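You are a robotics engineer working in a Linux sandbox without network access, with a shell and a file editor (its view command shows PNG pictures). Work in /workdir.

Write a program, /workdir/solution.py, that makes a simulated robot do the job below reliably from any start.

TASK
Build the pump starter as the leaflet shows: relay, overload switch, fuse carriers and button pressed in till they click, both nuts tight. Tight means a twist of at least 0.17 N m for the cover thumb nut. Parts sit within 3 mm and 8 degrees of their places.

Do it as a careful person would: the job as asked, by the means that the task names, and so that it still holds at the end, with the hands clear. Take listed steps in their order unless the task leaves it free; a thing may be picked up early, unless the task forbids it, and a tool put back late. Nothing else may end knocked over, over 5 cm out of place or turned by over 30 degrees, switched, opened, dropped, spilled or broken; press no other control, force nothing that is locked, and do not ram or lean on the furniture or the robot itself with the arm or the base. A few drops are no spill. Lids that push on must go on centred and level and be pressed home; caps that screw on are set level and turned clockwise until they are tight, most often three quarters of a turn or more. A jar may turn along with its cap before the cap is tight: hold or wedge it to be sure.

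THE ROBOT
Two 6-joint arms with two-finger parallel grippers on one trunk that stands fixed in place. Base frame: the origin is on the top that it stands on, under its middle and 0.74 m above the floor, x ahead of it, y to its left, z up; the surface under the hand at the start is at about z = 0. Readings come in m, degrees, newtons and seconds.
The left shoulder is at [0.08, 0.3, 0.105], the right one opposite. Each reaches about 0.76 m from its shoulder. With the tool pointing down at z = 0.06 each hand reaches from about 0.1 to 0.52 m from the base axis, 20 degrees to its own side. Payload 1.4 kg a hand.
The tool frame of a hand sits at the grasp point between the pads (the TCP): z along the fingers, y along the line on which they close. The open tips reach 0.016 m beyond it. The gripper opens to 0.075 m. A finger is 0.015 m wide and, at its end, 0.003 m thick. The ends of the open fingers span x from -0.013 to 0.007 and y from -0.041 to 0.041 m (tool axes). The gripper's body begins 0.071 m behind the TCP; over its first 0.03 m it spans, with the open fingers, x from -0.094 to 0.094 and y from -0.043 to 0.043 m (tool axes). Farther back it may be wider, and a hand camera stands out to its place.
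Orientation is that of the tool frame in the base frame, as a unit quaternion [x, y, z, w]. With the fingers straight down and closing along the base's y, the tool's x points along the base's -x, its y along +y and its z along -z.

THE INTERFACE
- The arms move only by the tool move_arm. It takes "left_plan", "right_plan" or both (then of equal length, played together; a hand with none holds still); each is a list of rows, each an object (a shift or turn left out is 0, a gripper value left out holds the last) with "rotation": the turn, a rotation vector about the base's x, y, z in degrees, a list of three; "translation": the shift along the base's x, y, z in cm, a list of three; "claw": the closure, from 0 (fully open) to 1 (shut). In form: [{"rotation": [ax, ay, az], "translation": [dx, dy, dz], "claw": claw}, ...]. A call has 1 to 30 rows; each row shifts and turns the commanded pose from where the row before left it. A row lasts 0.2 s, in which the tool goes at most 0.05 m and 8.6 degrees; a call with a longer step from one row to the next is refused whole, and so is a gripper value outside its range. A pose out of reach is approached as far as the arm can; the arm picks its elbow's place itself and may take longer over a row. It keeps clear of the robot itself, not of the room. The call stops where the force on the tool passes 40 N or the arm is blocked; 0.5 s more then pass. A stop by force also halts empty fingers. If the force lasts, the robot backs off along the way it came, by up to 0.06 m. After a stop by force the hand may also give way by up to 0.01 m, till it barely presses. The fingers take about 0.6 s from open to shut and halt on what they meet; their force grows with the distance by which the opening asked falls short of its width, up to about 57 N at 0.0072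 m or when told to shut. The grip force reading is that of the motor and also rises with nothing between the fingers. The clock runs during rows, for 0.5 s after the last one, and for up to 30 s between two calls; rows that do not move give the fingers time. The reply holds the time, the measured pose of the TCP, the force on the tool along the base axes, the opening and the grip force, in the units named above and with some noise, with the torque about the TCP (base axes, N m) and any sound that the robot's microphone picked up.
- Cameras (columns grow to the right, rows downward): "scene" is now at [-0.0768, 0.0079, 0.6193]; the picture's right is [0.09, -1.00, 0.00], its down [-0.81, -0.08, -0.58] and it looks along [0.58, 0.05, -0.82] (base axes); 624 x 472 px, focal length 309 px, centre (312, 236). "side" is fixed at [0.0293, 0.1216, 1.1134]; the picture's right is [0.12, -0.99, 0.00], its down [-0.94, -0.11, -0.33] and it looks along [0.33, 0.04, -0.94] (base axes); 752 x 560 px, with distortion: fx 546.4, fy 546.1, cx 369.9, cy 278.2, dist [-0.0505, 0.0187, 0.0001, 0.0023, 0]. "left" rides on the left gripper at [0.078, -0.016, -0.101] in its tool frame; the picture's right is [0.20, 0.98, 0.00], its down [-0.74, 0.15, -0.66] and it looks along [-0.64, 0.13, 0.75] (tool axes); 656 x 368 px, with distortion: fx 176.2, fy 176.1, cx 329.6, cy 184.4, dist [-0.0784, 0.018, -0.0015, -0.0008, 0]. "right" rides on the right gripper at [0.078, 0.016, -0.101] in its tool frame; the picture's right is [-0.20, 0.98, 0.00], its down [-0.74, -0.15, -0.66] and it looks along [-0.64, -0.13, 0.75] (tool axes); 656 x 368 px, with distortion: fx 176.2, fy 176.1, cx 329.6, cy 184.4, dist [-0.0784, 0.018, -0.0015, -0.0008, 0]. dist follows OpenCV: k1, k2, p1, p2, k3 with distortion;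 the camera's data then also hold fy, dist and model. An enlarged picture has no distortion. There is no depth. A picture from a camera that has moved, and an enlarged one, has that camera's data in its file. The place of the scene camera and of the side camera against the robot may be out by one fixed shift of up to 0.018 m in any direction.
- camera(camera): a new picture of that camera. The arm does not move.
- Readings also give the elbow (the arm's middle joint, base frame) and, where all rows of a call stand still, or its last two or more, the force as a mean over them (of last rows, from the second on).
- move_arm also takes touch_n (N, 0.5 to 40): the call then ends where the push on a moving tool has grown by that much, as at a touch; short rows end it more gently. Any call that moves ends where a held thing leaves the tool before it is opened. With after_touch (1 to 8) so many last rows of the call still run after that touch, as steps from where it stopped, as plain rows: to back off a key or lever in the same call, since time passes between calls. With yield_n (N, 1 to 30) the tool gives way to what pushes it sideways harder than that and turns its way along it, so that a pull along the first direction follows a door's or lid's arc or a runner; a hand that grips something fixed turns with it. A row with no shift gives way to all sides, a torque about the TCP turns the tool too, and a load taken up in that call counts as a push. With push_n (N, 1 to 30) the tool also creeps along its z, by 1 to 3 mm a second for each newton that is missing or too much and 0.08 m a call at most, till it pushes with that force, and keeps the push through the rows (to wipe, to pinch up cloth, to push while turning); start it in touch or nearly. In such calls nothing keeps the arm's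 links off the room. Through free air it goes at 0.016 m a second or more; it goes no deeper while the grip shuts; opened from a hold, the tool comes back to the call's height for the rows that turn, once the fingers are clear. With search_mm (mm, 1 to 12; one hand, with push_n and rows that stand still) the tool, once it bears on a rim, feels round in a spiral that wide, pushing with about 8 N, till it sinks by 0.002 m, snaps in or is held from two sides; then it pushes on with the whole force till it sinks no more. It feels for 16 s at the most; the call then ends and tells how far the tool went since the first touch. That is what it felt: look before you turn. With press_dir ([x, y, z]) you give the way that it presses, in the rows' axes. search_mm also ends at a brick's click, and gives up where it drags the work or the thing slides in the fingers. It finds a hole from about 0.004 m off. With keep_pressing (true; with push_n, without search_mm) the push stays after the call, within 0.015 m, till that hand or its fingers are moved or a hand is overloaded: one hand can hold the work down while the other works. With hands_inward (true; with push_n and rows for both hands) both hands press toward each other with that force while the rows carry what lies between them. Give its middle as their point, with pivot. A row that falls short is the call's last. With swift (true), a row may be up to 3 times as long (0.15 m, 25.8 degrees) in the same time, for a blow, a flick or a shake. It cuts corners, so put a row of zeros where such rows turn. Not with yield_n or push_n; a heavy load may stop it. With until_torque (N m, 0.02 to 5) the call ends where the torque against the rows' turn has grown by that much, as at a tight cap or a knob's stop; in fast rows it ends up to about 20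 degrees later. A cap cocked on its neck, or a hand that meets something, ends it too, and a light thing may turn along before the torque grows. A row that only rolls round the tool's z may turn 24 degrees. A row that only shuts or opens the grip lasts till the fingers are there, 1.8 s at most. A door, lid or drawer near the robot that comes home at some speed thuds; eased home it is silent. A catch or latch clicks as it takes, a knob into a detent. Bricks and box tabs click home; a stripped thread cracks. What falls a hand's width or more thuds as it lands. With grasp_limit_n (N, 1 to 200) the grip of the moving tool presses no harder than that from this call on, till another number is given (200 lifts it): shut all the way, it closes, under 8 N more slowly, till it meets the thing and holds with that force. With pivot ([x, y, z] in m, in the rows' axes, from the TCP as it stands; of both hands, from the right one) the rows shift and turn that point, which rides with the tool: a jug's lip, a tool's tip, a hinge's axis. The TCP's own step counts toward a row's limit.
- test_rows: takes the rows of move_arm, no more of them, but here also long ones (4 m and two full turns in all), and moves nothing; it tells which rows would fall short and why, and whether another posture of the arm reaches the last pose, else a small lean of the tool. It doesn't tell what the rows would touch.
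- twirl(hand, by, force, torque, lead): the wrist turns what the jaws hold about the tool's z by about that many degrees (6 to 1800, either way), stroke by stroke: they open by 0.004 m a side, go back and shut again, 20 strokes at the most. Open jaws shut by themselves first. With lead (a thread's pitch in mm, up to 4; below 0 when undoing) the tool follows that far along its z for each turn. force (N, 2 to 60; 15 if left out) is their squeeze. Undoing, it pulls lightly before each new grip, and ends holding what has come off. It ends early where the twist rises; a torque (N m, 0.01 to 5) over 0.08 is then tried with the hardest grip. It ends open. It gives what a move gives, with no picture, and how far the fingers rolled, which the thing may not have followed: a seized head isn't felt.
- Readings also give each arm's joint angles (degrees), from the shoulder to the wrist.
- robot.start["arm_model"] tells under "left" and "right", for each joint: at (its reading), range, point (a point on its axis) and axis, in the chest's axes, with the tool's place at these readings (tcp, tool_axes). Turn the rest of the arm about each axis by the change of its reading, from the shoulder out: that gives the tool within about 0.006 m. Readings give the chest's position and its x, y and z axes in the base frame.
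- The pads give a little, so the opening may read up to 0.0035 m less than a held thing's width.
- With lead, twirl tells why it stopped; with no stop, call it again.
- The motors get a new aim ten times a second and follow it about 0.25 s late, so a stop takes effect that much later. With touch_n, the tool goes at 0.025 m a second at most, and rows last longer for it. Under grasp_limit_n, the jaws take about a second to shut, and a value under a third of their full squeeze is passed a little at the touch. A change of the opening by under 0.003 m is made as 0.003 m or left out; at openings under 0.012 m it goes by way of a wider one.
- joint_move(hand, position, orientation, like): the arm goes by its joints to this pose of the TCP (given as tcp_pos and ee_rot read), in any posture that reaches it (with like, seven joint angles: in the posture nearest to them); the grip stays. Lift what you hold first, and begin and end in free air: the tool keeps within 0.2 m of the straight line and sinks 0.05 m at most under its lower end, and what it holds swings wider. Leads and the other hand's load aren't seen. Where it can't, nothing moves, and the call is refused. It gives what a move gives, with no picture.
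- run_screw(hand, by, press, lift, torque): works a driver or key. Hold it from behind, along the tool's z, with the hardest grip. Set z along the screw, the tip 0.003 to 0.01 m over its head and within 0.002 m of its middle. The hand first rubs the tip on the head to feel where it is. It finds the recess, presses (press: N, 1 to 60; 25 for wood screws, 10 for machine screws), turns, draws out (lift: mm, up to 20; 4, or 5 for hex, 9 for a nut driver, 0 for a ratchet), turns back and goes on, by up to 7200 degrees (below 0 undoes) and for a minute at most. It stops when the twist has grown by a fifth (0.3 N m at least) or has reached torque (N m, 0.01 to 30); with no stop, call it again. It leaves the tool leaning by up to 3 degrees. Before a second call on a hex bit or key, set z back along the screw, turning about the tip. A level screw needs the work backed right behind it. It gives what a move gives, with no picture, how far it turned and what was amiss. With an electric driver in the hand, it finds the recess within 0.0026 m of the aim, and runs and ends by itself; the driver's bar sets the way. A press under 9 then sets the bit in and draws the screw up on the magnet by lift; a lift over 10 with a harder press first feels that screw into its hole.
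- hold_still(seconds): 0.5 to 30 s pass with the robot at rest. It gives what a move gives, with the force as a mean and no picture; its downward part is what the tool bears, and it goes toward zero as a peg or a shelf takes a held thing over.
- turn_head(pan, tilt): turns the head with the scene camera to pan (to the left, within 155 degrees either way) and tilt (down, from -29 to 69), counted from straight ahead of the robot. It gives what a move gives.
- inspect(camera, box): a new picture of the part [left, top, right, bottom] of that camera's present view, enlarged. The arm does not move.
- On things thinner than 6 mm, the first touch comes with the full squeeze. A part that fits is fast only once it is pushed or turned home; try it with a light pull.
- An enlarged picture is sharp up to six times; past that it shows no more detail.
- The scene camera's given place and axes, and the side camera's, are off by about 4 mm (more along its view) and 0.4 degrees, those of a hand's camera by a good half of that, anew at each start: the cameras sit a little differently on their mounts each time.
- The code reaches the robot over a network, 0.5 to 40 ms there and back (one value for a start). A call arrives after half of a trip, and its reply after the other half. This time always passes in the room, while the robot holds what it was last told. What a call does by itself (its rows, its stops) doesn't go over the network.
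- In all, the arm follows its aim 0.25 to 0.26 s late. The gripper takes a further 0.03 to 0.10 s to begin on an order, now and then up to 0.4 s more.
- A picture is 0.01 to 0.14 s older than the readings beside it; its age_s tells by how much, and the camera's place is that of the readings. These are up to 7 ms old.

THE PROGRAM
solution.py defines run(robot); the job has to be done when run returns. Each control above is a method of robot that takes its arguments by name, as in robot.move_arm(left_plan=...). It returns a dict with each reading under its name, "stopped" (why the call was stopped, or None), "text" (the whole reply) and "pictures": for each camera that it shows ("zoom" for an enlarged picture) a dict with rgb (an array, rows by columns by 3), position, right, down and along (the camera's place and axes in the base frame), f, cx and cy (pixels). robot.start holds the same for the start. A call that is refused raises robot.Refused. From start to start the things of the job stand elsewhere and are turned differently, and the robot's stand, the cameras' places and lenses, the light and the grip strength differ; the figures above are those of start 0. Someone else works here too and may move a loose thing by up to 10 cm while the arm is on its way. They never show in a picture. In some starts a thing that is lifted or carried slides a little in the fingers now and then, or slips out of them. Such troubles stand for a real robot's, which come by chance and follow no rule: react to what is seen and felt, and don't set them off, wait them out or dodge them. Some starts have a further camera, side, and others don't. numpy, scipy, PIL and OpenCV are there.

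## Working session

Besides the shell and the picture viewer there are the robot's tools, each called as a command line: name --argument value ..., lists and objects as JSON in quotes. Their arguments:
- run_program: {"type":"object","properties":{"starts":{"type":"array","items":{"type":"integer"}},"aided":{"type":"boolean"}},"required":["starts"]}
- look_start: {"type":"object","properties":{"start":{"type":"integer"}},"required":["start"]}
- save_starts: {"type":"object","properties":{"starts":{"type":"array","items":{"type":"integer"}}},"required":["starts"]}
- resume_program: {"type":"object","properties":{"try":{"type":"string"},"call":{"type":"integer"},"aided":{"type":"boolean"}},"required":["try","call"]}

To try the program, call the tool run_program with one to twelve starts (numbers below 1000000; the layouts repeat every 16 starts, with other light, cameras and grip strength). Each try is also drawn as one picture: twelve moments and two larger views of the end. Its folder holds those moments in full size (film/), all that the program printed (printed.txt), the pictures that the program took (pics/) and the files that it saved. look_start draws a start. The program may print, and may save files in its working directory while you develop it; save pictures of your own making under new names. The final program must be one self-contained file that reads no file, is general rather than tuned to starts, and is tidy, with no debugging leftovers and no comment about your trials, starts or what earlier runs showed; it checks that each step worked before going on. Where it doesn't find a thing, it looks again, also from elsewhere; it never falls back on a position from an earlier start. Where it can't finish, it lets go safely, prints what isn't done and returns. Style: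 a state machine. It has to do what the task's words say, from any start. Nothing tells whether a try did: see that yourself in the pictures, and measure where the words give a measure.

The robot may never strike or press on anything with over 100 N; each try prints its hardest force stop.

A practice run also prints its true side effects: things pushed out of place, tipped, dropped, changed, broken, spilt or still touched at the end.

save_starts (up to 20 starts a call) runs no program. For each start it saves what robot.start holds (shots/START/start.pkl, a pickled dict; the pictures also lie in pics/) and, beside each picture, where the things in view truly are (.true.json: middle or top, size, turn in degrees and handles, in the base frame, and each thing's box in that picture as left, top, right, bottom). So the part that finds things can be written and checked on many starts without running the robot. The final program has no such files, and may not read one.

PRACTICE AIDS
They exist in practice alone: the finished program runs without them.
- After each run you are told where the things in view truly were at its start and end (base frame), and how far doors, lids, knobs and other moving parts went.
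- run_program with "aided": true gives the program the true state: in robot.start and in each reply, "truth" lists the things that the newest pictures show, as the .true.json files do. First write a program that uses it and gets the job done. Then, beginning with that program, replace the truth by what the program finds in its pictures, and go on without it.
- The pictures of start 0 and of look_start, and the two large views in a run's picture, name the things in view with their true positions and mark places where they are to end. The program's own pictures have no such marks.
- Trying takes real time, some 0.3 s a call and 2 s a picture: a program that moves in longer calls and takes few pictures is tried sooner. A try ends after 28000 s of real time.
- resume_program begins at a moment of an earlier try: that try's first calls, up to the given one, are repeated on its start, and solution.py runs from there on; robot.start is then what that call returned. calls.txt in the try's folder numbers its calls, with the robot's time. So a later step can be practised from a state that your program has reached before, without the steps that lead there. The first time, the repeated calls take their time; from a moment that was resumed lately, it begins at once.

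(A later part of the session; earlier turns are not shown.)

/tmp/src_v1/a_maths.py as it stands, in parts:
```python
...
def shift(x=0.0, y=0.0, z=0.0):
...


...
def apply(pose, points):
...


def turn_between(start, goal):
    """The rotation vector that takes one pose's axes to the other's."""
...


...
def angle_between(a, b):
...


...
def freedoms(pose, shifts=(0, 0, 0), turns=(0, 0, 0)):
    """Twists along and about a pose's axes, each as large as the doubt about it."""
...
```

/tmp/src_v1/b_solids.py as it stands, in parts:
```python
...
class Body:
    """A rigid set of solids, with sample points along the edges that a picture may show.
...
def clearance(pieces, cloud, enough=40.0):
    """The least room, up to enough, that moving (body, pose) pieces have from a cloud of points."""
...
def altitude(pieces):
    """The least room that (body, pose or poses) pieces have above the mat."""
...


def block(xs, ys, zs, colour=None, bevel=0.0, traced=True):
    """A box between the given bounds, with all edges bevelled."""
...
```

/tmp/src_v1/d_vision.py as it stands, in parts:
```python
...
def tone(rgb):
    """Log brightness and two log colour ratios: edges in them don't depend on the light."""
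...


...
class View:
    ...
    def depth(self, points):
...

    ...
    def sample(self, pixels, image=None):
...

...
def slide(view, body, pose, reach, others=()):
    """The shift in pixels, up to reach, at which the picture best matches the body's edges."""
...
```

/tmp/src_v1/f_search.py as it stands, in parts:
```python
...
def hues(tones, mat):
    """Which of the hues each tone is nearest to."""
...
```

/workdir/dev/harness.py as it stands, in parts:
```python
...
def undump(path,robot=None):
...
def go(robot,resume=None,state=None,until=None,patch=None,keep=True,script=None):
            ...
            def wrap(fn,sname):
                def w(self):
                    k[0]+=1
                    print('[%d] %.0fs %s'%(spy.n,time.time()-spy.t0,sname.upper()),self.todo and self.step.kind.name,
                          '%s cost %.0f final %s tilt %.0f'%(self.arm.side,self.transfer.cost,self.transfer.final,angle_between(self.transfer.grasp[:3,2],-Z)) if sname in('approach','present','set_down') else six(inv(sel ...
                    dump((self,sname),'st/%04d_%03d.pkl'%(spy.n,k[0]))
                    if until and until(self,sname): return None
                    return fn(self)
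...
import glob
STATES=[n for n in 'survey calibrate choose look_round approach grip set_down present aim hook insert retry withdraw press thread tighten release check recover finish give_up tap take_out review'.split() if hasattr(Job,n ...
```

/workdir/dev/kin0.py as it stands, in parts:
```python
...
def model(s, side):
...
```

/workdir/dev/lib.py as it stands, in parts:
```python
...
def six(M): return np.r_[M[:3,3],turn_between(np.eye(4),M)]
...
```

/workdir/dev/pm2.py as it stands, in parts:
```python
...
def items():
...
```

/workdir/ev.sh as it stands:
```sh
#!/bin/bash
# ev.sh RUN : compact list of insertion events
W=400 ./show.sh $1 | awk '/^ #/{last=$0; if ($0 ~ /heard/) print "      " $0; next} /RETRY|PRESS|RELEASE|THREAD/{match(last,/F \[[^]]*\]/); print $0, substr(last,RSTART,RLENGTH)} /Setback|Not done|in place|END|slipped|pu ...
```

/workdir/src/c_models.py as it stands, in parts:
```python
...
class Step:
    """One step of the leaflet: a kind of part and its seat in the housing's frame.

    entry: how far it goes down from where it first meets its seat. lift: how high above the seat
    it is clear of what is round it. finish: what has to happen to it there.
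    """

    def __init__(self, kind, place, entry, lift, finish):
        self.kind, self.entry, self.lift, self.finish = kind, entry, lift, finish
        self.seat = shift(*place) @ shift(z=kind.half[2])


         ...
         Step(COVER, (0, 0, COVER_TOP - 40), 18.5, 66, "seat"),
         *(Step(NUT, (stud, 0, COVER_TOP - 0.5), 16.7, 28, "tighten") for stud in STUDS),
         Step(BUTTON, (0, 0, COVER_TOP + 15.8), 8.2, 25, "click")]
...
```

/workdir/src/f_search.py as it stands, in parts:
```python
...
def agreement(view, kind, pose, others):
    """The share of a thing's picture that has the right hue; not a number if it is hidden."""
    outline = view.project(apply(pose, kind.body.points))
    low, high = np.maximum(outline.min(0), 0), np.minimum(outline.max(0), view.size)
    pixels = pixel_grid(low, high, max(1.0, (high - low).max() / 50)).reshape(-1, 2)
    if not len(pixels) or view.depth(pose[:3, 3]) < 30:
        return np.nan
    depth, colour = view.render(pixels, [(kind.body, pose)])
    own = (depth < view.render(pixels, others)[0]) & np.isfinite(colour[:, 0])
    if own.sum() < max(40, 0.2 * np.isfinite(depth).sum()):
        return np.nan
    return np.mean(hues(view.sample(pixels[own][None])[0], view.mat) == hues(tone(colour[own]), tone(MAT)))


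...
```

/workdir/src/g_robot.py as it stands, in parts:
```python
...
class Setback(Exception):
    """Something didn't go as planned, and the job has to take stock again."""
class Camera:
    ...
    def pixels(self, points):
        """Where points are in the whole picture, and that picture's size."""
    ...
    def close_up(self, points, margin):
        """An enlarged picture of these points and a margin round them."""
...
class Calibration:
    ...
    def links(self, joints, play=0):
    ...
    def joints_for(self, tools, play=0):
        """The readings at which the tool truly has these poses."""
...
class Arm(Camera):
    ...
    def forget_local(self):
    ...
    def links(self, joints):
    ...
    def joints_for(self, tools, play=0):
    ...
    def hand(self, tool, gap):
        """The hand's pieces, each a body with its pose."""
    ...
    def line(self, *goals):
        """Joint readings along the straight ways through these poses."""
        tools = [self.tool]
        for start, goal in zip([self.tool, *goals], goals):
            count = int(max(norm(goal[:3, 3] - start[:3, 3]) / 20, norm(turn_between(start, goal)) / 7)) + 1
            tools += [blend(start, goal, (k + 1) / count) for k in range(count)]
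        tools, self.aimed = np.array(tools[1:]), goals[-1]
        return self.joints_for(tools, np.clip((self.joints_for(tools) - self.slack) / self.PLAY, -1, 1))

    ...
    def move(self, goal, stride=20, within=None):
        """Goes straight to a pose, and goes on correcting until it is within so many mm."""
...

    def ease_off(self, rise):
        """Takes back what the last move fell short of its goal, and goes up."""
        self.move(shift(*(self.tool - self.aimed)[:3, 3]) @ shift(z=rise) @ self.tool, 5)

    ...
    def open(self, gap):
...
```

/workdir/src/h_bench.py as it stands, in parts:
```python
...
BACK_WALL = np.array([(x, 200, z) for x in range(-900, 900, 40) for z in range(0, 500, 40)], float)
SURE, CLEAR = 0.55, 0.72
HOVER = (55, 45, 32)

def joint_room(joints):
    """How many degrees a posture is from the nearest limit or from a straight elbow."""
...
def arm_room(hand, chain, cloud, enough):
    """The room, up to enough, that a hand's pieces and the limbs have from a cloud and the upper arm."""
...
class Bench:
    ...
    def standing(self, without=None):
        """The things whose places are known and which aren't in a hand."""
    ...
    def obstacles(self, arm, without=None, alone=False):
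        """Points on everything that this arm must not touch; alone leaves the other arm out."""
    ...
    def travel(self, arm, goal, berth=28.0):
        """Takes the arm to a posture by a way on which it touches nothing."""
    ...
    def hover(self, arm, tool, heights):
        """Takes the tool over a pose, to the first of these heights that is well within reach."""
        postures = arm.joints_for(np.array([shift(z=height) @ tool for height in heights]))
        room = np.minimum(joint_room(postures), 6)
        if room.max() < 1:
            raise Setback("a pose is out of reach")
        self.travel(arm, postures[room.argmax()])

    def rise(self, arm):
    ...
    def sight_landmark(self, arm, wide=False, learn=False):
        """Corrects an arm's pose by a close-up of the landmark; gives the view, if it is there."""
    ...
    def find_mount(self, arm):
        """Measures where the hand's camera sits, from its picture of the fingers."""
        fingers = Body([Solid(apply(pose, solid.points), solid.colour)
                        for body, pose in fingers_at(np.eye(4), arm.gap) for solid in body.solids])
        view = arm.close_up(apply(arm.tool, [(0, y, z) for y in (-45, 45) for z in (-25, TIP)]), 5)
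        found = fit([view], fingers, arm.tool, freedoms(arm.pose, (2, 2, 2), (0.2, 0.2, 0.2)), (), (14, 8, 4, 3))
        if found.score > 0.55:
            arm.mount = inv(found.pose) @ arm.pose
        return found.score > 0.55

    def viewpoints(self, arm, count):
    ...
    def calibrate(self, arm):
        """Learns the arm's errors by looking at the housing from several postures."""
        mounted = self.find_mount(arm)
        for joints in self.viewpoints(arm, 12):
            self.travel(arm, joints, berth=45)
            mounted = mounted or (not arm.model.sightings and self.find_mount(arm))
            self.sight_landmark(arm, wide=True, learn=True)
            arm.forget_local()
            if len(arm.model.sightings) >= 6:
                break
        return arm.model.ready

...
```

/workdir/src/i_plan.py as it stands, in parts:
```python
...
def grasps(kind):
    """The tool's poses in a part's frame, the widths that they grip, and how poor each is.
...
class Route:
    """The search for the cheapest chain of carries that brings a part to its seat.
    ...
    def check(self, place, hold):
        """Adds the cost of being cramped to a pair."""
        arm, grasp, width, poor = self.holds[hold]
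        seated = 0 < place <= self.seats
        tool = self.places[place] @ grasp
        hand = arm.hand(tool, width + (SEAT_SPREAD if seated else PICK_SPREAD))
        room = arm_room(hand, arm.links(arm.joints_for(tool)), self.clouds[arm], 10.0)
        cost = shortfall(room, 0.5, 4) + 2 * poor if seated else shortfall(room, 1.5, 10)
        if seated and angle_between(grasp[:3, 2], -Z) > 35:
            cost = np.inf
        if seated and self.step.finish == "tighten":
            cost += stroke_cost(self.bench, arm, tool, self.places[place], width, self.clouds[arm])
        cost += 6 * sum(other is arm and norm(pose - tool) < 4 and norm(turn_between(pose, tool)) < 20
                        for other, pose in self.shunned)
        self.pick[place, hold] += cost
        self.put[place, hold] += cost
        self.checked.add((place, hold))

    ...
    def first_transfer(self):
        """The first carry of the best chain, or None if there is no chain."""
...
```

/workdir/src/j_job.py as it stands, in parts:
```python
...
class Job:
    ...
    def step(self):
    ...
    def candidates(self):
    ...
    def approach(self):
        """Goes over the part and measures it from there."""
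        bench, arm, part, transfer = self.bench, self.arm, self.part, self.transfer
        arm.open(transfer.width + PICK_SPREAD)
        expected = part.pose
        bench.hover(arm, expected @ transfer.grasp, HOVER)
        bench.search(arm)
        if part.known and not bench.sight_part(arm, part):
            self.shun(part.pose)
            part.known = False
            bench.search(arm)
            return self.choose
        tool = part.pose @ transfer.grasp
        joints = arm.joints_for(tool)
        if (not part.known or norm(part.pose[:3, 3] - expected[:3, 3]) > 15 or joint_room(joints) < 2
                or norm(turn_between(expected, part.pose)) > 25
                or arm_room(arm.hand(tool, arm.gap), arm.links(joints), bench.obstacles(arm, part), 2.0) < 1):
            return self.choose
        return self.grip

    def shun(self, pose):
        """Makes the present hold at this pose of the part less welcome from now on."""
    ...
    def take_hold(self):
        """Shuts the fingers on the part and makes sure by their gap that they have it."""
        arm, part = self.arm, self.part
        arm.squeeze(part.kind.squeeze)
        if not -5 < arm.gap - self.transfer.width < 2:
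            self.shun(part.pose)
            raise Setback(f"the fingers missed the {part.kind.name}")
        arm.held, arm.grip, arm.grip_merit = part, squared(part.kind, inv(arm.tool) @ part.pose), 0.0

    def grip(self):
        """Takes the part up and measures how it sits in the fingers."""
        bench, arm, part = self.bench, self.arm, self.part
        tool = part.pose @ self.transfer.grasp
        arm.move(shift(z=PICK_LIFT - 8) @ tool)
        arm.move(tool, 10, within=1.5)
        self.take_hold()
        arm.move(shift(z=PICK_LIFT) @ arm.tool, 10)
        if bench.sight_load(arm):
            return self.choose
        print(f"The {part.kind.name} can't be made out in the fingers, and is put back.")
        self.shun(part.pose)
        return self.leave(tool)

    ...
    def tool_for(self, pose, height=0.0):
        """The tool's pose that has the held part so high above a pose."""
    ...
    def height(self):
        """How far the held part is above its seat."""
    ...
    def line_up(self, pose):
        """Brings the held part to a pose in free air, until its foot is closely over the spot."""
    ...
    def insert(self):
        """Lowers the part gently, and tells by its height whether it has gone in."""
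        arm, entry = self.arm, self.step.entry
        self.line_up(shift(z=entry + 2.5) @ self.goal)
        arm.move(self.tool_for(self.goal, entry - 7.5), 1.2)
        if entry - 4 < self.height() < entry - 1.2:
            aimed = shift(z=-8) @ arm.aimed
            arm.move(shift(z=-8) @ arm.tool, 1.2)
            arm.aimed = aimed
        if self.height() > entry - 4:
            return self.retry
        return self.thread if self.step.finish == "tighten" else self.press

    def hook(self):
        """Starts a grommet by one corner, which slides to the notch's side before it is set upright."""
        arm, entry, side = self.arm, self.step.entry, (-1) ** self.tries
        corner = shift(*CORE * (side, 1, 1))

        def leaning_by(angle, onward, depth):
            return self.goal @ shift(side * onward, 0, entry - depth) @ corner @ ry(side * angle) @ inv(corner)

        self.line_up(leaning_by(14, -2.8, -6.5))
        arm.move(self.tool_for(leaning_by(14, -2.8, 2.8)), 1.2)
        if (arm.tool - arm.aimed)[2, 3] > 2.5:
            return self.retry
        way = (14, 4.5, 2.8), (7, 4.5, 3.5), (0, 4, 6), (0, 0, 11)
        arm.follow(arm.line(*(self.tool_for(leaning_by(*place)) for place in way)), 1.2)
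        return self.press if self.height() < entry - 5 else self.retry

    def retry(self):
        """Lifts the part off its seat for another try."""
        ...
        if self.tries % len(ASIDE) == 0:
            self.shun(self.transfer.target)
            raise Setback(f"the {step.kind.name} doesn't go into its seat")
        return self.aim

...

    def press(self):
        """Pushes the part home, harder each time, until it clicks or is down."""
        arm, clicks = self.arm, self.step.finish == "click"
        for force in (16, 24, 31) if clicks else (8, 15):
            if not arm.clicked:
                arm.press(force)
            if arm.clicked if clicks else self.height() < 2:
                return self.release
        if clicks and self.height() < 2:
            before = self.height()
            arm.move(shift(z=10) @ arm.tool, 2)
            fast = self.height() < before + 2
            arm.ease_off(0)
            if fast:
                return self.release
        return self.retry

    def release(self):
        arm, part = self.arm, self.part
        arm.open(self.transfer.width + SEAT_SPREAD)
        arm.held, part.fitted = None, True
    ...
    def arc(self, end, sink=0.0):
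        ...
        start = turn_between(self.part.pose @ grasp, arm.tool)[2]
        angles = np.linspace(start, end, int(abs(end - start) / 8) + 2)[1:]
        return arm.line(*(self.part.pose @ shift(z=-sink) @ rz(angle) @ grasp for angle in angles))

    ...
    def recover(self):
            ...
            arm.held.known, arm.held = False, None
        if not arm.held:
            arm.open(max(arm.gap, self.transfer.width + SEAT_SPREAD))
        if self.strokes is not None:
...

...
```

View /tmp/a.png

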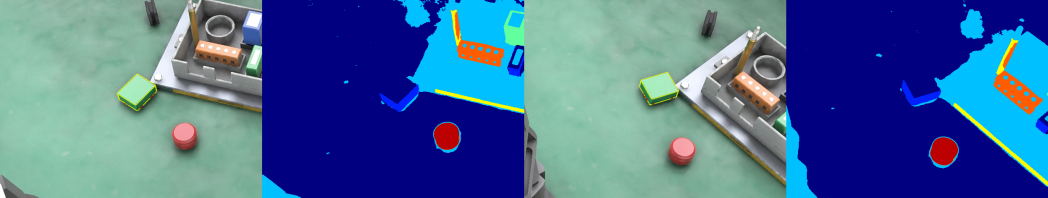

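```bash
cd /workdir; export OMP_NUM_THREADS=1; cat > dev/ed.py <<'E'
def ed(name,*pairs):
    import glob
    p=glob.glob('/workdir/src/%s*.py'%name)[0]; s=open(p).read()
    for a,b in zip(pairs[::2],pairs[1::2]):
        assert s.count(a)==1,(s.count(a),a)
        s=s.replace(a,b)
    open(p,'w').write(s)
E
cd dev; python - <<'E'
from ed import ed
ed('f_','''    """The share of a thing's picture that has the right hue; not a number if it is hidden."""
''','''    """The share of a thing's picture that has the right hue; not a number if it is hidden.

    One face of a coloured thing may be lost in glare.
    """
''','''    return np.mean(hues(view.sample(pixels[own][None])[0], view.mat) == hues(tone(colour[own]), tone(MAT)))
''','''    right = hues(view.sample(pixels[own][None])[0], view.mat) == hues(tone(colour[own]), tone(MAT))
    faces = np.unique(colour[own, 1].round(), return_inverse=True)[1]
    rest = faces != np.bincount(faces, ~right).argmax()
    return max(right.mean(), 0.85 * right[rest].mean() if kind.hue != NO_HUE and rest.mean() > 0.12 else 0)
''')
ed('h_','''        view = arm.close_up(apply(arm.tool, [(0, y, z) for y in (-45, 45) for z in (-25, TIP)]), 5)
        found = fit([view], fingers, arm.tool, freedoms(arm.pose, (2, 2, 2), (0.2, 0.2, 0.2)), (), (14, 8, 4, 3))
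        if found.score > 0.55:
            arm.mount = inv(found.pose) @ arm.pose
        return found.score > 0.55
''','''        view = arm.close_up(apply(arm.tool, [(0, y, z) for y in (-45, 45) for z in (-25, TIP)]), 8)
        behind, scale = [(BACKDROP, arm.tool)], view.focal[0] / view.depth(arm.tool[:3, 3])
        start = shift(*view.pose[:3, :2] @ slide(view, fingers, arm.tool, int(10 * scale), behind)[0] / scale) @ arm.tool
        twists = freedoms(arm.pose, (3, 3, 3), (0.2, 0.2, 0.2))
        found = fit([view], fingers, start, twists, behind, (int(3 * scale), 8, 4, 3))
        if found.score > SURE:
            arm.mount = inv(found.pose) @ arm.pose
        return found.score > SURE
''','''SURE, CLEAR = 0.55, 0.72
''','''BACKDROP = Body([block((-900, 900), (-900, 900), (200, 210), (150, 150, 150))], 100, relief=0.0)
SURE, CLEAR = 0.55, 0.72
''','''            mounted = mounted or (not arm.model.sightings and self.find_mount(arm))
            self.sight_landmark(arm, wide=True, learn=True)
            arm.forget_local()
''','''            mounted = mounted or self.find_mount(arm)
            if mounted:
                self.sight_landmark(arm, wide=True, learn=True)
                arm.forget_local()
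''','''        """Takes the tool over a pose, to the first of these heights that is well within reach."""
        postures = arm.joints_for(np.array([shift(z=height) @ tool for height in heights]))
        room = np.minimum(joint_room(postures), 6)
        if room.max() < 1:
            raise Setback("a pose is out of reach")
        self.travel(arm, postures[room.argmax()])
''','''        """Takes the tool over a pose, to the first of these heights that is well within reach and free."""
        postures, cloud = arm.joints_for(np.array([shift(z=height) @ tool for height in heights])), self.obstacles(arm, alone=True)
        room = [min(joint_room(joints), 6, self.room(arm, joints, cloud) + 1) if joint_room(joints) > 0 else 0 for joints in postures]
        if max(room) < 1:
            raise Setback("a pose is out of reach")
        self.travel(arm, postures[np.argmax(room)])
''')
ed('i_','''        hand = arm.hand(tool, width + (SEAT_SPREAD if seated else PICK_SPREAD))
        room = arm_room(hand, arm.links(arm.joints_for(tool)), self.clouds[arm], 10.0)
''','''        gap, room = width + (SEAT_SPREAD if seated else PICK_SPREAD), 10.0
        for pose in (tool, shift(z=self.step.lift if seated else PICK_LIFT) @ tool):
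            if room > 0:
                room = min(room, arm_room(arm.hand(pose, gap), arm.links(arm.joints_for(pose)), self.clouds[arm], room))
''')
ed('g_','''norm(turn_between(start, goal)) / 7)) + 1''','''norm(turn_between(start, goal)) / 7.7)) + 1''',
'''    def ease_off(self, rise):
''','''    def sink(self, depth):
        """Aims the tool lower by this much, whether or not something holds it up."""
        aimed = shift(z=-depth) @ self.aimed
        self.move(shift(z=-depth) @ self.tool, 1.6)
        self.aimed = aimed

    def ease_off(self, rise):
''')
ed('j_','''        arm, entry = self.arm, self.step.entry
        self.line_up(shift(z=entry + 2.5) @ self.goal)
        arm.move(self.tool_for(self.goal, entry - 7.5), 1.2)
        if entry - 4 < self.height() < entry - 1.2:
            aimed = shift(z=-8) @ arm.aimed
            arm.move(shift(z=-8) @ arm.tool, 1.2)
            arm.aimed = aimed
        if self.height() > entry - 4:
            return self.retry
        return self.thread if self.step.finish == "tighten" else self.press
''','''        entry, springy = self.step.entry, self.step.finish == "click"
        self.line_up(shift(z=entry + 2.5) @ self.goal)
        self.arm.move(self.tool_for(self.goal, entry - 7.5), 1.2)
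        if entry - 4 < self.height() < entry + (0.3 if springy else -1.2):
            self.arm.sink(9)
        if self.height() > entry - (1.5 if springy else 4):
            return self.retry
        return getattr(self, self.step.finish)
''','''        return self.press if self.height() < entry - 5 else self.retry
''','''        return self.seat if self.height() < entry - 5 else self.retry
''','''    def press(self):
        """Pushes the part home, harder each time, until it clicks or is down."""
        arm, clicks = self.arm, self.step.finish == "click"
        for force in (16, 24, 31) if clicks else (8, 15):
            if not arm.clicked:
                arm.press(force)
            if arm.clicked if clicks else self.height() < 2:
                return self.release
        if clicks and self.height() < 2:
            before = self.height()
            arm.move(shift(z=10) @ arm.tool, 2)
            fast = self.height() < before + 2
            arm.ease_off(0)
            if fast:
                return self.release
        return self.retry

    def release(self):
        arm, part = self.arm, self.part
''','''    def seat(self):
        """Bears down on a part that has only to stand in its seat, a little harder each time."""
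        for below in (5, 16, 28):
            self.arm.sink(max((self.arm.aimed @ self.arm.grip - self.transfer.target)[2, 3] + below, 1))
            if self.height() < 2.5:
                return self.release
        return self.retry

    def click(self):
        """Pushes the part home, harder each time. If no click is heard, a light pull tells whether it is fast."""
        arm = self.arm
        for force in (16, 24, 30):
            if not arm.clicked:
                arm.press(force)
        if not arm.clicked and self.height() < 2:
            before = self.height()
            arm.move(shift(z=10) @ arm.tool, 2)
            arm.clicked = self.height() < before + 2
        return self.release if arm.clicked else self.retry

    def release(self):
        arm, part = self.arm, self.part
        if norm((arm.tool - arm.aimed)[:3, 3]) > 2.5:
            arm.ease_off(-1)
''','''            self.take_hold()
            return self.press
''','''            self.take_hold()
            arm.clicked = False
            return getattr(self, self.step.finish)
''','''self.step.finish == "tighten" and self.part''' if 0 else '''int(abs(end - start) / 8) + 2''','''int(abs(end - start) / 7.5) + 2''',
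'''        if not arm.held:
            arm.open(max(''','''        self.shun(self.transfer.target if arm.held else self.part.pose)
        if not arm.held:
            arm.open(max(''','''            self.shun(self.transfer.target)
            raise Setback(f"the {step.kind.name} doesn't go''','''            raise Setback(f"the {step.kind.name} doesn't go''',
'''            self.shun(part.pose)
            raise Setback(f"the fingers missed''','''            raise Setback(f"the fingers missed''')
ed('c_','''16.7, 28, "tighten")''','''16.7, 28, "thread")''','''finish: what has to happen to it there.''','''finish: the state that takes it from there.''')
ed('i_','''self.step.finish == "tighten"''','''self.step.kind is NUT''')
E
sed -i "s/insert retry withdraw press thread/insert retry withdraw seat click thread/; s/sname in('aim','retry','press','thread','release')/sname in('aim','retry','seat','click','thread','release')/" harness.py; sed -i 's/RETRY|PRESS|RELEASE|THREAD/RETRY|SEAT|CLICK|RELEASE|THREAD/' ../ev.sh
cat ../src/b_solids.py | sed -n '/^class Body/,/^def /p' | head -30; python t7.py; python plan0.py 5 0
```

```text
class Body:
    """A rigid set of solids, with sample points along the edges that a picture may show.

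    berth is the room that it needs beyond its own size when it moves. relief is how much lighter
    its upper faces are taken to be; without any, only outlines and changes of colour are edges.
    """

    def __init__(self, solids, spacing=1.0, berth=0.0, relief=0.36):
        self.solids, self.berth, self.relief = solids, berth, relief
        self.points = np.vstack([s.points for s in solids])
        self.low, self.high = self.points.min(0), self.points.max(0)
        self.starts = np.cumsum([0] + [len(s.points) for s in solids])
        rows = []
        for solid, start in zip(solids, self.starts):
            for a, b, left, right in solid.edges:
                length = norm(solid.points[a] - solid.points[b])
                count = int(round(length / spacing + 0.1))
                rows += [(start + a, start + b, (k + 0.5) / count, *solid.planes[left, :3],
                          *solid.planes[right, :3]) for k in range(count)]
        rows = np.array(rows).reshape(-1, 9)
        self.ends, self.share = rows[:, :2].astype(int), rows[:, 2:3]
        self.tangents = self.points[self.ends[:, 1]] - self.points[self.ends[:, 0]]
        self.samples = self.points[self.ends[:, 0]] + self.share * self.tangents
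        self.tangents /= norm(self.tangents, axis=1, keepdims=True)
        self.faces = rows[:, 3:6], rows[:, 6:9]

    def cloud(self, spacing):
        """Points about that far apart all over the outside."""
        points = [self.points]
        for a, b, c in np.vstack([solid.triangles for solid in self.solids]):
mat [ 4.86 -0.28 -0.02] [ 4.87 -0.28 -0.02]
[[ 282.   300.     9.1]
 [ -39.  -216.     9.1]
 [  18.  -117.     9.1]] [293.65 293.16   7.  ]
0.7784161895833751 [295.41 296.94   7.28 -54.88  77.34  54.88] 0.7858490566037736
mat [ 4.83 -0.28 -0.01] [ 4.87 -0.28 -0.02]
[[ 282.   291.     9.1]
 [  15.  -111.     9.1]] [293.65 293.16   7.  ]
0.8137191741397289 [298.61 299.58   7.59 -54.61  77.47  54.61] 0.791804979253112
5 0 term:l8/0 rela:l20l/0 over:l35ll/0 fuse:l20l/0 fuse:l27l/11 capa:l8/12 grom:l8/0 grom:l8/0 cove:r20l/12 thum:l8/12 thum:r20/32 butt:l9/12 97s travel 19s rows 978
```

run_program --starts '[16,17,19,20,21,22,25,27]'

```text
start 16: the program ran to its end; ended at 468 s after 278 calls; force stops 0; side effects: none; picture: runs/031_start16/film.png
truly, at the start (base frame, m): run capacitor middle [0.505, 0.277, 0.031], turned 12.0 degrees; terminal block middle [0.397, 0.207, 0.011], turned 154.0 degrees; cable grommet middle [0.504, 0.134, 0.011], turned -146.0 degrees; cable grommet middle [0.459, 0.109, 0.011], turned 121.0 degrees; starter cover middle [0.24, -0.116, 0.032], turned -131.0 degrees; start relay middle [0.385, 0.335, 0.011], turned 153.0 degrees; overload switch middle [0.341, 0.422, 0.009], turned -15.0 degrees; fuse carrier middle [0.473, 0.224, 0.007], turned -145.0 degrees; fuse carrier middle [0.286, 0.261, 0.007], turned 115.0 degrees; cover thumb nut middle [0.394, 0.038, 0.009], turned -100.0 degrees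; cover thumb nut middle [0.367, -0.025, 0.009], turned 103.0 degrees; stop button middle [0.194, 0.087, 0.008], turned 29.0 degrees; leaflet middle [0.522, -0.147, 0.133], turned -133.0 degrees
truly, at the end (base frame, m): run capacitor middle [0.505, 0.277, 0.031], turned 12.0 degrees; terminal block middle [0.335, 0.119, 0.023], turned 45.0 degrees; cable grommet middle [0.504, 0.134, 0.011], turned -146.0 degrees; cable grommet middle [0.459, 0.109, 0.011], turned 121.0 degrees; starter cover middle [0.24, -0.116, 0.032], turned -131.0 degrees; start relay middle [0.342, 0.065, 0.031], turned -135.0 degrees; overload switch middle [0.313, 0.035, 0.032], turned -135.0 degrees; fuse carrier middle [0.474, 0.224, 0.007], turned -145.0 degrees; fuse carrier middle [0.296, 0.088, 0.027], turned -135.0 degrees; cover thumb nut middle [0.394, 0.038, 0.009], turned -100.0 degrees; cover thumb nut middle [0.367, -0.025, 0.009], turned 103.0 degrees; stop button middle [0.194, 0.087, 0.008], turned 29.0 degrees

start 17: the program ran to its end; ended at 1294 s after 781 calls; force stops 0; side effects: none; picture: runs/031_start17/film.png
truly, at the start (base frame, m): run capacitor middle [0.123, 0.051, 0.031], turned 79.0 degrees; terminal block middle [0.333, 0.555, 0.011], turned -55.0 degrees; cable grommet middle [0.215, 0.358, 0.011], turned -98.0 degrees; cable grommet middle [0.182, 0.131, 0.011], turned 58.0 degrees; starter cover middle [0.339, -0.033, 0.032], turned -5.0 degrees; start relay middle [0.219, 0.236, 0.011], turned -176.0 degrees; overload switch middle [0.343, 0.281, 0.009], turned 85.0 degrees; fuse carrier middle [0.366, 0.397, 0.007], turned -96.0 degrees; fuse carrier middle [0.464, 0.397, 0.007], turned -134.0 degrees; cover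 thumb nut middle [0.179, -0.242, 0.009], turned 90.0 degrees; cover thumb nut middle [0.176, 0.004, 0.009], turned 47.0 degrees; stop button middle [0.194, -0.083, 0.008], turned 98.0 degrees; leaflet middle [0.633, 0.164, 0.133], turned -90.0 degrees
truly, at the end (base frame, m): run capacitor middle [0.345, 0.184, 0.043], turned -11.0 degrees; terminal block middle [0.303, 0.171, 0.023], turned 90.0 degrees; cable grommet middle [0.269, 0.188, 0.028], turned 90.0 degrees; cable grommet middle [0.269, 0.154, 0.028], turned 90.0 degrees; starter cover middle [0.32, 0.141, 0.072], turned 90.0 degrees; start relay middle [0.346, 0.138, 0.031], turned 90.0 degrees; overload switch middle [0.347, 0.096, 0.032], turned 90.0 degrees; fuse carrier middle [0.297, 0.122, 0.027], turned 90.0 degrees; cover thumb nut middle [0.32, 0.073, 0.088], turned 2.0 degrees; cover thumb nut middle [0.32, 0.207, 0.088], turned -103.0 degrees; stop button middle [0.32, 0.141, 0.104], turned 85.0 degrees

start 19: the program ran to its end; ended at 358 s after 198 calls; force stops 0; side effects: none; picture: runs/031_start19/film.png
truly, at the start (base frame, m): run capacitor middle [0.344, 0.104, 0.031], turned 129.0 degrees; terminal block middle [0.238, 0.162, 0.011], turned 76.0 degrees; cable grommet middle [0.236, 0.067, 0.011], turned -96.0 degrees; cable grommet middle [0.423, 0.165, 0.011], turned -131.0 degrees; starter cover middle [0.283, -0.498, 0.032], turned 158.0 degrees; start relay middle [0.139, 0.243, 0.011], turned -136.0 degrees; overload switch middle [0.472, 0.103, 0.009], turned 58.0 degrees; fuse carrier middle [0.258, -0.085, 0.007], turned 130.0 degrees; fuse carrier middle [0.248, 0.291, 0.007], turned 114.0 degrees; cover thumb nut middle [0.483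, -0.223, 0.009], turned -142.0 degrees; cover thumb nut middle [0.275, -0.306, 0.009], turned 129.0 degrees; stop button middle [0.389, -0.298, 0.008], turned -119.0 degrees; leaflet middle [0.68, -0.16, 0.133], turned -93.0 degrees
truly, at the end (base frame, m): run capacitor middle [0.344, 0.104, 0.031], turned 129.0 degrees; terminal block middle [0.353, -0.079, 0.023], turned 90.0 degrees; cable grommet middle [0.236, 0.067, 0.011], turned -96.0 degrees; cable grommet middle [0.423, 0.165, 0.011], turned -131.0 degrees; starter cover middle [0.283, -0.498, 0.032], turned 158.0 degrees; start relay middle [0.396, -0.112, 0.031], turned 90.0 degrees; overload switch middle [0.472, 0.104, 0.009], turned 58.0 degrees; fuse carrier middle [0.258, -0.085, 0.007], turned 130.0 degrees; fuse carrier middle [0.248, 0.291, 0.007], turned 114.0 degrees; cover thumb nut middle [0.483, -0.223, 0.009], turned -142.0 degrees; cover thumb nut middle [0.275, -0.306, 0.009], turned 129.0 degrees; stop button middle [0.389, -0.298, 0.008], turned -119.0 degrees

start 20: the program ran to its end; ended at 1517 s after 883 calls; force stops 0; side effects: none; picture: runs/031_start20/film.png
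truly, at the start (base frame, m): run capacitor middle [0.127, -0.022, 0.031], turned -112.0 degrees; terminal block middle [0.393, 0.12, 0.011], turned -119.0 degrees; cable grommet middle [0.091, 0.167, 0.011], turned -133.0 degrees; cable grommet middle [0.199, -0.024, 0.011], turned 23.0 degrees; starter cover middle [0.359, -0.362, 0.032], turned 3.0 degrees; start relay middle [0.241, 0.374, 0.011], turned 36.0 degrees; overload switch middle [0.48, 0.185, 0.009], turned -15.0 degrees; fuse carrier middle [0.309, 0.299, 0.007], turned -113.0 degrees; fuse carrier middle [0.136, 0.224, 0.007], turned -90.0 degrees; cover thumb nut middle [0.325, -0.209, 0.009], turned -43.0 degrees; cover thumb nut middle [0.164, -0.436, 0.009], turned -45.0 degrees; stop button middle [0.181, -0.381, 0.008], turned 93.0 degrees; leaflet middle [0.619, -0.081, 0.133], turned -87.0 degrees
truly, at the end (base frame, m): run capacitor middle [0.345, -0.016, 0.043], turned 24.0 degrees; terminal block middle [0.303, -0.029, 0.023], turned 90.0 degrees; cable grommet middle [0.268, -0.046, 0.028], turned -90.0 degrees; cable grommet middle [0.269, -0.012, 0.031], turned 90.0 degrees; starter cover middle [0.321, -0.061, 0.072], turned 90.0 degrees; start relay middle [0.346, -0.062, 0.031], turned -90.0 degrees; overload switch middle [0.347, -0.104, 0.032], turned -90.0 degrees; fuse carrier middle [0.297, -0.078, 0.027], turned -90.0 degrees; fuse carrier middle [0.297, -0.108, 0.027], turned -90.0 degrees; cover thumb nut middle [0.32, -0.127, 0.088], turned -31.0 degrees; cover thumb nut middle [0.306, -0.035, 0.089], turned -85.0 degrees; stop button middle [0.321, -0.061, 0.104], turned 77.0 degrees

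start 21: the program ran to its end; ended at 253 s after 150 calls; force stops 0; side effects: none; picture: runs/031_start21/film.png
truly, at the start (base frame, m): run capacitor middle [0.488, 0.137, 0.031], turned 42.0 degrees; terminal block middle [0.3, 0.438, 0.011], turned -84.0 degrees; cable grommet middle [0.405, 0.332, 0.011], turned -147.0 degrees; cable grommet middle [0.235, 0.113, 0.011], turned 37.0 degrees; starter cover middle [0.501, -0.118, 0.032], turned -154.0 degrees; start relay middle [0.215, 0.365, 0.011], turned 95.0 degrees; overload switch middle [0.155, 0.186, 0.009], turned 169.0 degrees; fuse carrier middle [0.281, 0.301, 0.007], turned -109.0 degrees; fuse carrier middle [0.349, 0.561, 0.007], turned -111.0 degrees; cover thumb nut middle [0.23, -0.098, 0.009], turned -145.0 degrees; cover thumb nut middle [0.41, 0.073, 0.009], turned -161.0 degrees; stop button middle [0.241, 0.226, 0.008], turned -94.0 degrees; leaflet middle [0.681, 0.213, 0.133], turned -91.0 degrees
truly, at the end (base frame, m): run capacitor middle [0.488, 0.137, 0.031], turned 42.0 degrees; terminal block middle [0.353, 0.221, 0.023], turned 90.0 degrees; cable grommet middle [0.405, 0.332, 0.011], turned -147.0 degrees; cable grommet middle [0.235, 0.113, 0.011], turned 37.0 degrees; starter cover middle [0.501, -0.118, 0.032], turned -154.0 degrees; start relay middle [0.396, 0.188, 0.031], turned 90.0 degrees; overload switch middle [0.153, 0.186, 0.009], turned 169.0 degrees; fuse carrier middle [0.281, 0.301, 0.007], turned -109.0 degrees; fuse carrier middle [0.349, 0.561, 0.007], turned -111.0 degrees; cover thumb nut middle [0.23, -0.098, 0.009], turned -145.0 degrees; cover thumb nut middle [0.41, 0.073, 0.009], turned -161.0 degrees; stop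 button middle [0.241, 0.226, 0.008], turned -94.0 degrees

start 22: the program ran to its end; ended at 1338 s after 864 calls; force stops 0; side effects: none; picture: runs/031_start22/film.png
truly, at the start (base frame, m): run capacitor middle [0.154, 0.07, 0.031], turned 52.0 degrees; terminal block middle [0.404, 0.427, 0.011], turned -51.0 degrees; cable grommet middle [0.132, 0.209, 0.011], turned 86.0 degrees; cable grommet middle [0.37, 0.145, 0.011], turned 48.0 degrees; starter cover middle [0.387, -0.026, 0.032], turned -84.0 degrees; start relay middle [0.23, 0.343, 0.011], turned -125.0 degrees; overload switch middle [0.26, 0.459, 0.009], turned 98.0 degrees; fuse carrier middle [0.353, 0.325, 0.007], turned -168.0 degrees; fuse carrier middle [0.473, 0.516, 0.007], turned 120.0 degrees; cover thumb nut middle [0.373, 0.19, 0.009], turned 115.0 degrees; cover thumb nut middle [0.16, 0.139, 0.009], turned -109.0 degrees; stop button middle [0.213, -0.189, 0.008], turned -133.0 degrees; leaflet middle [0.578, 0.229, 0.133], turned -95.0 degrees
truly, at the end (base frame, m): run capacitor middle [0.296, 0.234, 0.043], turned -34.0 degrees; terminal block middle [0.253, 0.221, 0.023], turned -90.0 degrees; cable grommet middle [0.218, 0.204, 0.028], turned 90.0 degrees; cable grommet middle [0.219, 0.238, 0.028], turned -90.0 degrees; starter cover middle [0.271, 0.191, 0.072], turned -90.0 degrees; overload switch middle [0.297, 0.146, 0.032], turned 90.0 degrees; fuse carrier middle [0.247, 0.142, 0.028], turned -90.0 degrees; cover thumb nut middle [0.373, 0.19, 0.009], turned 115.0 degrees; cover thumb nut middle [0.27, 0.257, 0.088], turned 80.0 degrees; stop button middle [0.213, -0.189, 0.008], turned -133.0 degrees

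start 25: the program ran to its end; ended at 309 s after 182 calls; force stops 0; side effects: none; picture: runs/031_start25/film.png
truly, at the start (base frame, m): run capacitor middle [0.241, 0.018, 0.031], turned 76.0 degrees; terminal block middle [0.156, 0.04, 0.011], turned 156.0 degrees; cable grommet middle [0.35, 0.174, 0.011], turned -105.0 degrees; cable grommet middle [0.502, 0.273, 0.011], turned 21.0 degrees; starter cover middle [0.419, -0.298, 0.032], turned -82.0 degrees; start relay middle [0.15, 0.178, 0.011], turned 152.0 degrees; overload switch middle [0.281, -0.042, 0.009], turned 30.0 degrees; fuse carrier middle [0.254, 0.1, 0.007], turned 149.0 degrees; fuse carrier middle [0.229, 0.213, 0.007], turned -133.0 degrees; cover thumb nut middle [0.252, -0.304, 0.009], turned 166.0 degrees; cover thumb nut middle [0.279, -0.172, 0.009], turned -144.0 degrees; stop button middle [0.191, -0.1, 0.008], turned -57.0 degrees; leaflet middle [0.65, -0.098, 0.133], turned -80.0 degrees
truly, at the end (base frame, m): run capacitor middle [0.241, 0.018, 0.031], turned 76.0 degrees; terminal block middle [0.353, 0.021, 0.023], turned 90.0 degrees; cable grommet middle [0.35, 0.174, 0.011], turned -105.0 degrees; cable grommet middle [0.502, 0.273, 0.011], turned 21.0 degrees; starter cover middle [0.419, -0.298, 0.032], turned -82.0 degrees; start relay middle [0.395, -0.012, 0.032], turned 90.0 degrees; overload switch middle [0.281, -0.042, 0.009], turned 30.0 degrees; fuse carrier middle [0.254, 0.1, 0.007], turned 149.0 degrees; fuse carrier middle [0.229, 0.213, 0.007], turned -133.0 degrees; cover thumb nut middle [0.252, -0.304, 0.009], turned 166.0 degrees; cover thumb nut middle [0.279, -0.172, 0.009], turned -144.0 degrees; stop button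 middle [0.191, -0.1, 0.008], turned -57.0 degrees

start 27: the program ran to its end; ended at 382 s after 219 calls; force stops 0; side effects: none; picture: runs/031_start27/film.png
truly, at the start (base frame, m): run capacitor middle [0.327, 0.072, 0.031], turned -44.0 degrees; terminal block middle [0.323, 0.021, 0.011], turned 0.0 degrees; cable grommet middle [0.168, -0.052, 0.011], turned -35.0 degrees; cable grommet middle [0.155, 0.093, 0.011], turned -121.0 degrees; starter cover middle [0.42, -0.434, 0.032], turned 176.0 degrees; start relay middle [0.284, -0.05, 0.011], turned -43.0 degrees; overload switch middle [0.271, -0.155, 0.009], turned 124.0 degrees; fuse carrier middle [0.198, -0.268, 0.007], turned 75.0 degrees; fuse carrier middle [0.371, 0.166, 0.007], turned 137.0 degrees; cover thumb nut middle [0.482, -0.145, 0.009], turned -129.0 degrees; cover thumb nut middle [0.496, -0.321, 0.009], turned -38.0 degrees; stop button middle [0.259, -0.297, 0.008], turned -14.0 degrees; leaflet middle [0.68, -0.134, 0.133], turned -91.0 degrees
truly, at the end (base frame, m): run capacitor middle [0.327, 0.072, 0.031], turned -44.0 degrees; terminal block middle [0.353, -0.179, 0.023], turned -90.0 degrees; cable grommet middle [0.168, -0.052, 0.011], turned -35.0 degrees; cable grommet middle [0.155, 0.093, 0.011], turned -121.0 degrees; starter cover middle [0.42, -0.434, 0.032], turned 176.0 degrees; start relay middle [0.396, -0.212, 0.031], turned 90.0 degrees; overload switch middle [0.397, -0.254, 0.032], turned 90.0 degrees; fuse carrier middle [0.198, -0.268, 0.007], turned 75.0 degrees; fuse carrier middle [0.372, 0.166, 0.007], turned 137.0 degrees; cover thumb nut middle [0.482, -0.145, 0.009], turned -129.0 degrees; cover thumb nut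 middle [0.496, -0.321, 0.009], turned -38.0 degrees; stop button middle [0.259, -0.297, 0.008], turned -14.0 degrees
```

```bash
cd /workdir; sed -n '2p;5p;10p;15p;20p;30p' /tmp/mon.txt; cat > sum.sh <<'E'
#!/bin/bash
for d in /workdir/runs/$1_*; do echo "== $(basename $d): $(grep -c 'in place' $d/printed.txt) placed; $(grep END $d/printed.txt)"; grep -v '^ ' $d/printed.txt | grep -E 'Setback|Not done|slipped|put back|again|Error|Traceback' | cut -c1-150 | uniq -c; done
E
chmod +x sum.sh; ./sum.sh 031
```

```text
03:14:43 Mem: 3984 320 3569 13 324 3663 0.16 0.28 0.23 1/130 6591 1 
03:19:13 Mem: 3984 1274 2379 13 562 2710 1.20 0.97 0.54 4/172 6691 17 
03:26:43 Mem: 3984 1165 1751 13 1312 2819 2.09 1.43 0.91 4/163 6752 14 
03:34:13 Mem: 3984 657 2668 13 902 3326 0.58 0.91 0.90 1/147 6822 7 
03:41:44 Mem: 3984 725 2817 13 687 3259 0.23 0.37 0.64 1/146 6865 7 
== 031_start16: 4 placed; END 914s calls 278
     11 Setback: there is no way to bring the fuse carrier to its place
      1 Not done: fuse carrier, capacitor, grommet, grommet, cover, thumb nut, thumb nut, button.
== 031_start17: 12 placed; END 2030s calls 781
== 031_start19: 2 placed; END 703s calls 198
      1 Setback: the fingers missed the relay
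     11 Setback: there is no way to bring the overload switch to its place
      1 Not done: overload switch, fuse carrier, fuse carrier, capacitor, grommet, grommet, cover, thumb nut, thumb nut, button.
== 031_start20: 12 placed; END 2263s calls 883
      2 Setback: the fingers missed the fuse carrier
      1 Setback: there is no way to bring the grommet to its place
      4 Setback: the fingers missed the grommet
== 031_start21: 2 placed; END 555s calls 150
     11 Setback: there is no way to bring the overload switch to its place
      1 Not done: overload switch, fuse carrier, fuse carrier, capacitor, grommet, grommet, cover, thumb nut, thumb nut, button.
== 031_start22: 10 placed; END 2146s calls 864
      1 Setback: the fingers missed the terminal block
     10 The terminal block can't be made out in the fingers, and is put back.
      2 The fuse carrier isn't down in its seat, and is taken again.
     11 Setback: there is no way to bring the thumb nut to its place
      1 Not done: thumb nut, button.
== 031_start25: 2 placed; END 665s calls 182
     11 Setback: there is no way to bring the overload switch to its place
      1 Not done: overload switch, fuse carrier, fuse carrier, capacitor, grommet, grommet, cover, thumb nut, thumb nut, button.
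== 031_start27: 3 placed; END 780s calls 219
     11 Setback: there is no way to bring the fuse carrier to its place
      1 Not done: fuse carrier, fuse carrier, capacitor, grommet, grommet, cover, thumb nut, thumb nut, button.
```

```bash
cd /workdir; export OMP_NUM_THREADS=1; cat > dev/t8.py <<'E'
from harness import *
def state_before(run,text,nth=0):
    L=open(glob.glob('/workdir/runs/%s/printed.txt'%run)[0]).read().splitlines(); i=[k for k,l in enumerate(L) if text in l][nth]
    k=sum(l.startswith('[') for l in L[:i]); return glob.glob('/workdir/runs/%s/st/*_%03d.pkl'%(run,k))[0]
if __name__=='__main__':
  for run in sys.argv[1:]:
    f=state_before(run,'there is no way to bring'); job,name=undump(f); b=job.bench
    car=next((a for a in b.arms if a.held),None)
    for part in [car.held] if car else job.candidates():
        for a in b.arms: a.forget_local()
        R=Route(b,job.step,part,car,job.shunned); t=time.time(); T=R.first_transfer(); S=R.seats
        print(run,f[-12:],name,part.kind.name,'carrier',bool(car),six(part.pose).round(),'T',T and T.cost,'checked',len(R.checked),'picks',np.isfinite(R.pick[0]).sum(),'seat puts',np.isfinite(R.put[1:1+S]).sum(),'places',len(R.places),'%.0fs'%(time.time()-t),'checked at 0/seat/stop',[sum(lo<=p<hi for p,h in R.checked) for lo,hi in((0,1),(1,1+S),(1+S,9999))])
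E
python dev/t8.py 031_start16 031_start19 031_start21 031_start25 031_start27 031_start22 031_start20
```

```text
031_start16 0260_071.pkl choose fuse carrier carrier True [475. 226.   7. -28.  87.  28.] T None checked 1 picks 1 seat puts 98 places 1515 3s checked at 0/seat/stop [1, 0, 0]
031_start19 0179_040.pkl choose overload switch carrier True [474. 100.   9.  92.  51. -92.] T None checked 1 picks 1 seat puts 56 places 1659 3s checked at 0/seat/stop [1, 0, 0]
031_start21 0132_033.pkl choose overload switch carrier True [163. 189.   9.   8.  90.  -8.] T None checked 1 picks 1 seat puts 58 places 1551 2s checked at 0/seat/stop [1, 0, 0]
031_start25 0139_028.pkl choose overload switch carrier False [275. -43.  10.  63.  73. -63.] T None checked 60 picks 0 seat puts 56 places 1803 3s checked at 0/seat/stop [np.int64(15), np.int64(6), np.int64(39)]
031_start27 0200_051.pkl choose fuse carrier carrier True [375. 163.   7.  34.  85. -34.] T None checked 1 picks 1 seat puts 58 places 1443 3s checked at 0/seat/stop [1, 0, 0]
031_start22 0844_232.pkl choose thumb nut carrier True [370. 192.   8.   0.  -0.   7.] T None checked 17 picks 1 seat puts 2406 places 835 6s checked at 0/seat/stop [np.int64(1), np.int64(16), np.int64(0)]
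031_start20 0429_122.pkl choose grommet carrier False [ 36.  36.   6.   1. 127. 127.] T None checked 42 picks 0 seat puts 74 places 1839 3s checked at 0/seat/stop [np.int64(14), np.int64(7), np.int64(21)]
```

```bash
cd /workdir; export OMP_NUM_THREADS=1; cat > dev/t9.py <<'E'
from t8 import *
for run in sys.argv[1:]:
    f=state_before(run,'there is no way to bring'); job,name=undump(f); b=job.bench
    car=next((a for a in b.arms if a.held),None)
    if car:
        part=car.held; print(run,'alt at pick place',altitude(car.hand(part.pose@inv(car.grip),0)),'change',six(job.transfer.grasp@car.grip),'tilt',angle_between(job.transfer.grasp[:3,2],-part.pose[2,:3]))
        continue
    part=job.candidates()[0]; P,W,C=grasps(part.kind); print(run,six(b.housing.pose),six(inv(b.housing.pose)@part.pose))
    for arm in b.arms:
        arm.forget_local(); tools=part.pose@P; ok=tools[:,2,2]<-0.55; tools=tools[ok]
        j=arm.joints_for(tools); r=joint_room(j); r2=joint_room(arm.joints_for(shift(z=32)@tools)); alt=altitude(arm.hand(tools,0))
        for i in np.argsort(-r):
            if min(r[i],r2[i]+1)<2 or alt[i]<2: continue
            hand=arm.hand(tools[i],W[ok][i]+16); ch=arm.links(j[i])
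            rooms={t.kind.name[:5]:round(float(clearance(hand+[(LIMBS[2], ch[2]), (LIMBS[3], ch[3])],apply(t.pose,t.kind.cloud),20)),1) for t in b.standing(part)}
            up=shift(z=32)@tools[i]
            print(' ',arm.side[0],j[i].round(),'%.0f %.0f w %.0f tilt %.0f'%(r[i],r2[i],W[ok][i],angle_between(tools[i][:3,2],-Z)),{k:v for k,v in rooms.items() if v<6},'up %.1f narrow %.1f'%(arm_room(arm.hand(up,W[ok][i]+16),arm.links(arm.joints_for(up)),b.obstacles(arm,part,True),10),arm_room(arm.hand(tools[i],W[ok][i]+8),ch,b.obstacles(arm,part,True),10)))
E
python dev/t9.py 031_start16 031_start19 031_start21 031_start27 031_start22 031_start25
```

```text
031_start16 alt at pick place 1.4792722617038976 change [-2.21  0.04  0.93 -0.29 -1.49  0.13] tilt 12.000000000056442
031_start19 alt at pick place 2.3131010483616876 change [-1.18 -0.04  1.53  0.13 -0.27 -0.23] tilt 12.000000000042816
031_start21 alt at pick place 2.3762687259327393 change [-1.12  0.01  2.57  0.14 -0.06 -0.17] tilt 5.727944596510771e-11
031_start27 alt at pick place 1.733209746282931 change [-1.65 -0.97  0.04 -0.49  0.52  0.58] tilt 5.7313192103241874e-11
031_start22 alt at pick place 1.3029116273682515 change [ 0.3   0.4   4.01  0.84 -3.21 -0.  ] tilt 5.730110566494895e-11
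031_start25 [364.21 -13.63   0.    -0.    -0.   -90.17] [ 29.79 -89.05   9.52  -7.2   89.79   7.2 ]
  l [ 50.   8. 129.  -0.  68. -21.] 46 50 w 32 tilt 44 {'housi': 1.3, 'capac': -0.9} up 9.4 narrow -0.9
  l [ 54.  14. 116.  18.  75. -21.] 46 44 w 32 tilt 32 {'housi': 0.5} up 9.0 narrow 0.1
  l [ 49.   7. 133.  -7.  66. -20.] 42 46 w 32 tilt 48 {'housi': 1.3, 'capac': -5.1} up 9.2 narrow -6.3
  l [ 55.  19. 106.  29.  79. -21.] 41 39 w 32 tilt 24 {'housi': 0.6} up 9.2 narrow 0.1
  l [ 58.  28.  91.  46.  84. -21.] 34 31 w 32 tilt 12 {'housi': 0.6} up 9.6 narrow 0.1
  l [ 59.  40.  74.  63.  89. -19.] 25 18 w 32 tilt 0 {'housi': 0.4} up 9.4 narrow 0.1
  r [ 43.   8. 122.  29.  64. -54.] 49 47 w 32 tilt 32 {'housi': -2.3} up 5.5 narrow -0.1
  r [ 46.  11. 116.  36.  71. -53.] 46 44 w 32 tilt 24 {'housi': -2.2} up 5.8 narrow 0.1
  r [ 36.   5. 130.  20.  52. -57.] 45 50 w 32 tilt 44 {'housi': -3.5} up 6.1 narrow -1.9
  r [ 34.   4. 132.  17.  47. -57.] 43 45 w 32 tilt 48 {'housi': -3.5} up 6.0 narrow -3.2
  r [ 51.  17. 107.  45.  81. -50.] 42 36 w 32 tilt 12 {'housi': -1.0} up 6.1 narrow 0.1
  r [ 56.  25.  98.  55.  90. -46.] 33 26 w 32 tilt 0 {'housi': -0.6, 'capac': -1.3} up 6.3 narrow -1.3
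  r [ 59.  34.  87.  66.  98. -42.] 22 15 w 32 tilt 12 {'housi': -0.2, 'capac': -5.0} up 6.9 narrow -5.2
  r [ 62.  44.  76.  78. 104. -38.] 10 4 w 32 tilt 24 {'housi': -0.9, 'capac': -11.2} up -0.9 narrow -10.9
  r [ 27.   9. 135.  21.  56. 110.] 8 9 w 32 tilt 37 {'housi': -4.5} up 5.6 narrow -5.4
  r [ 34.   8. 129.  31.  69. 114.] 4 4 w 32 tilt 24 {'housi': -4.5} up 8.0 narrow -4.8
```

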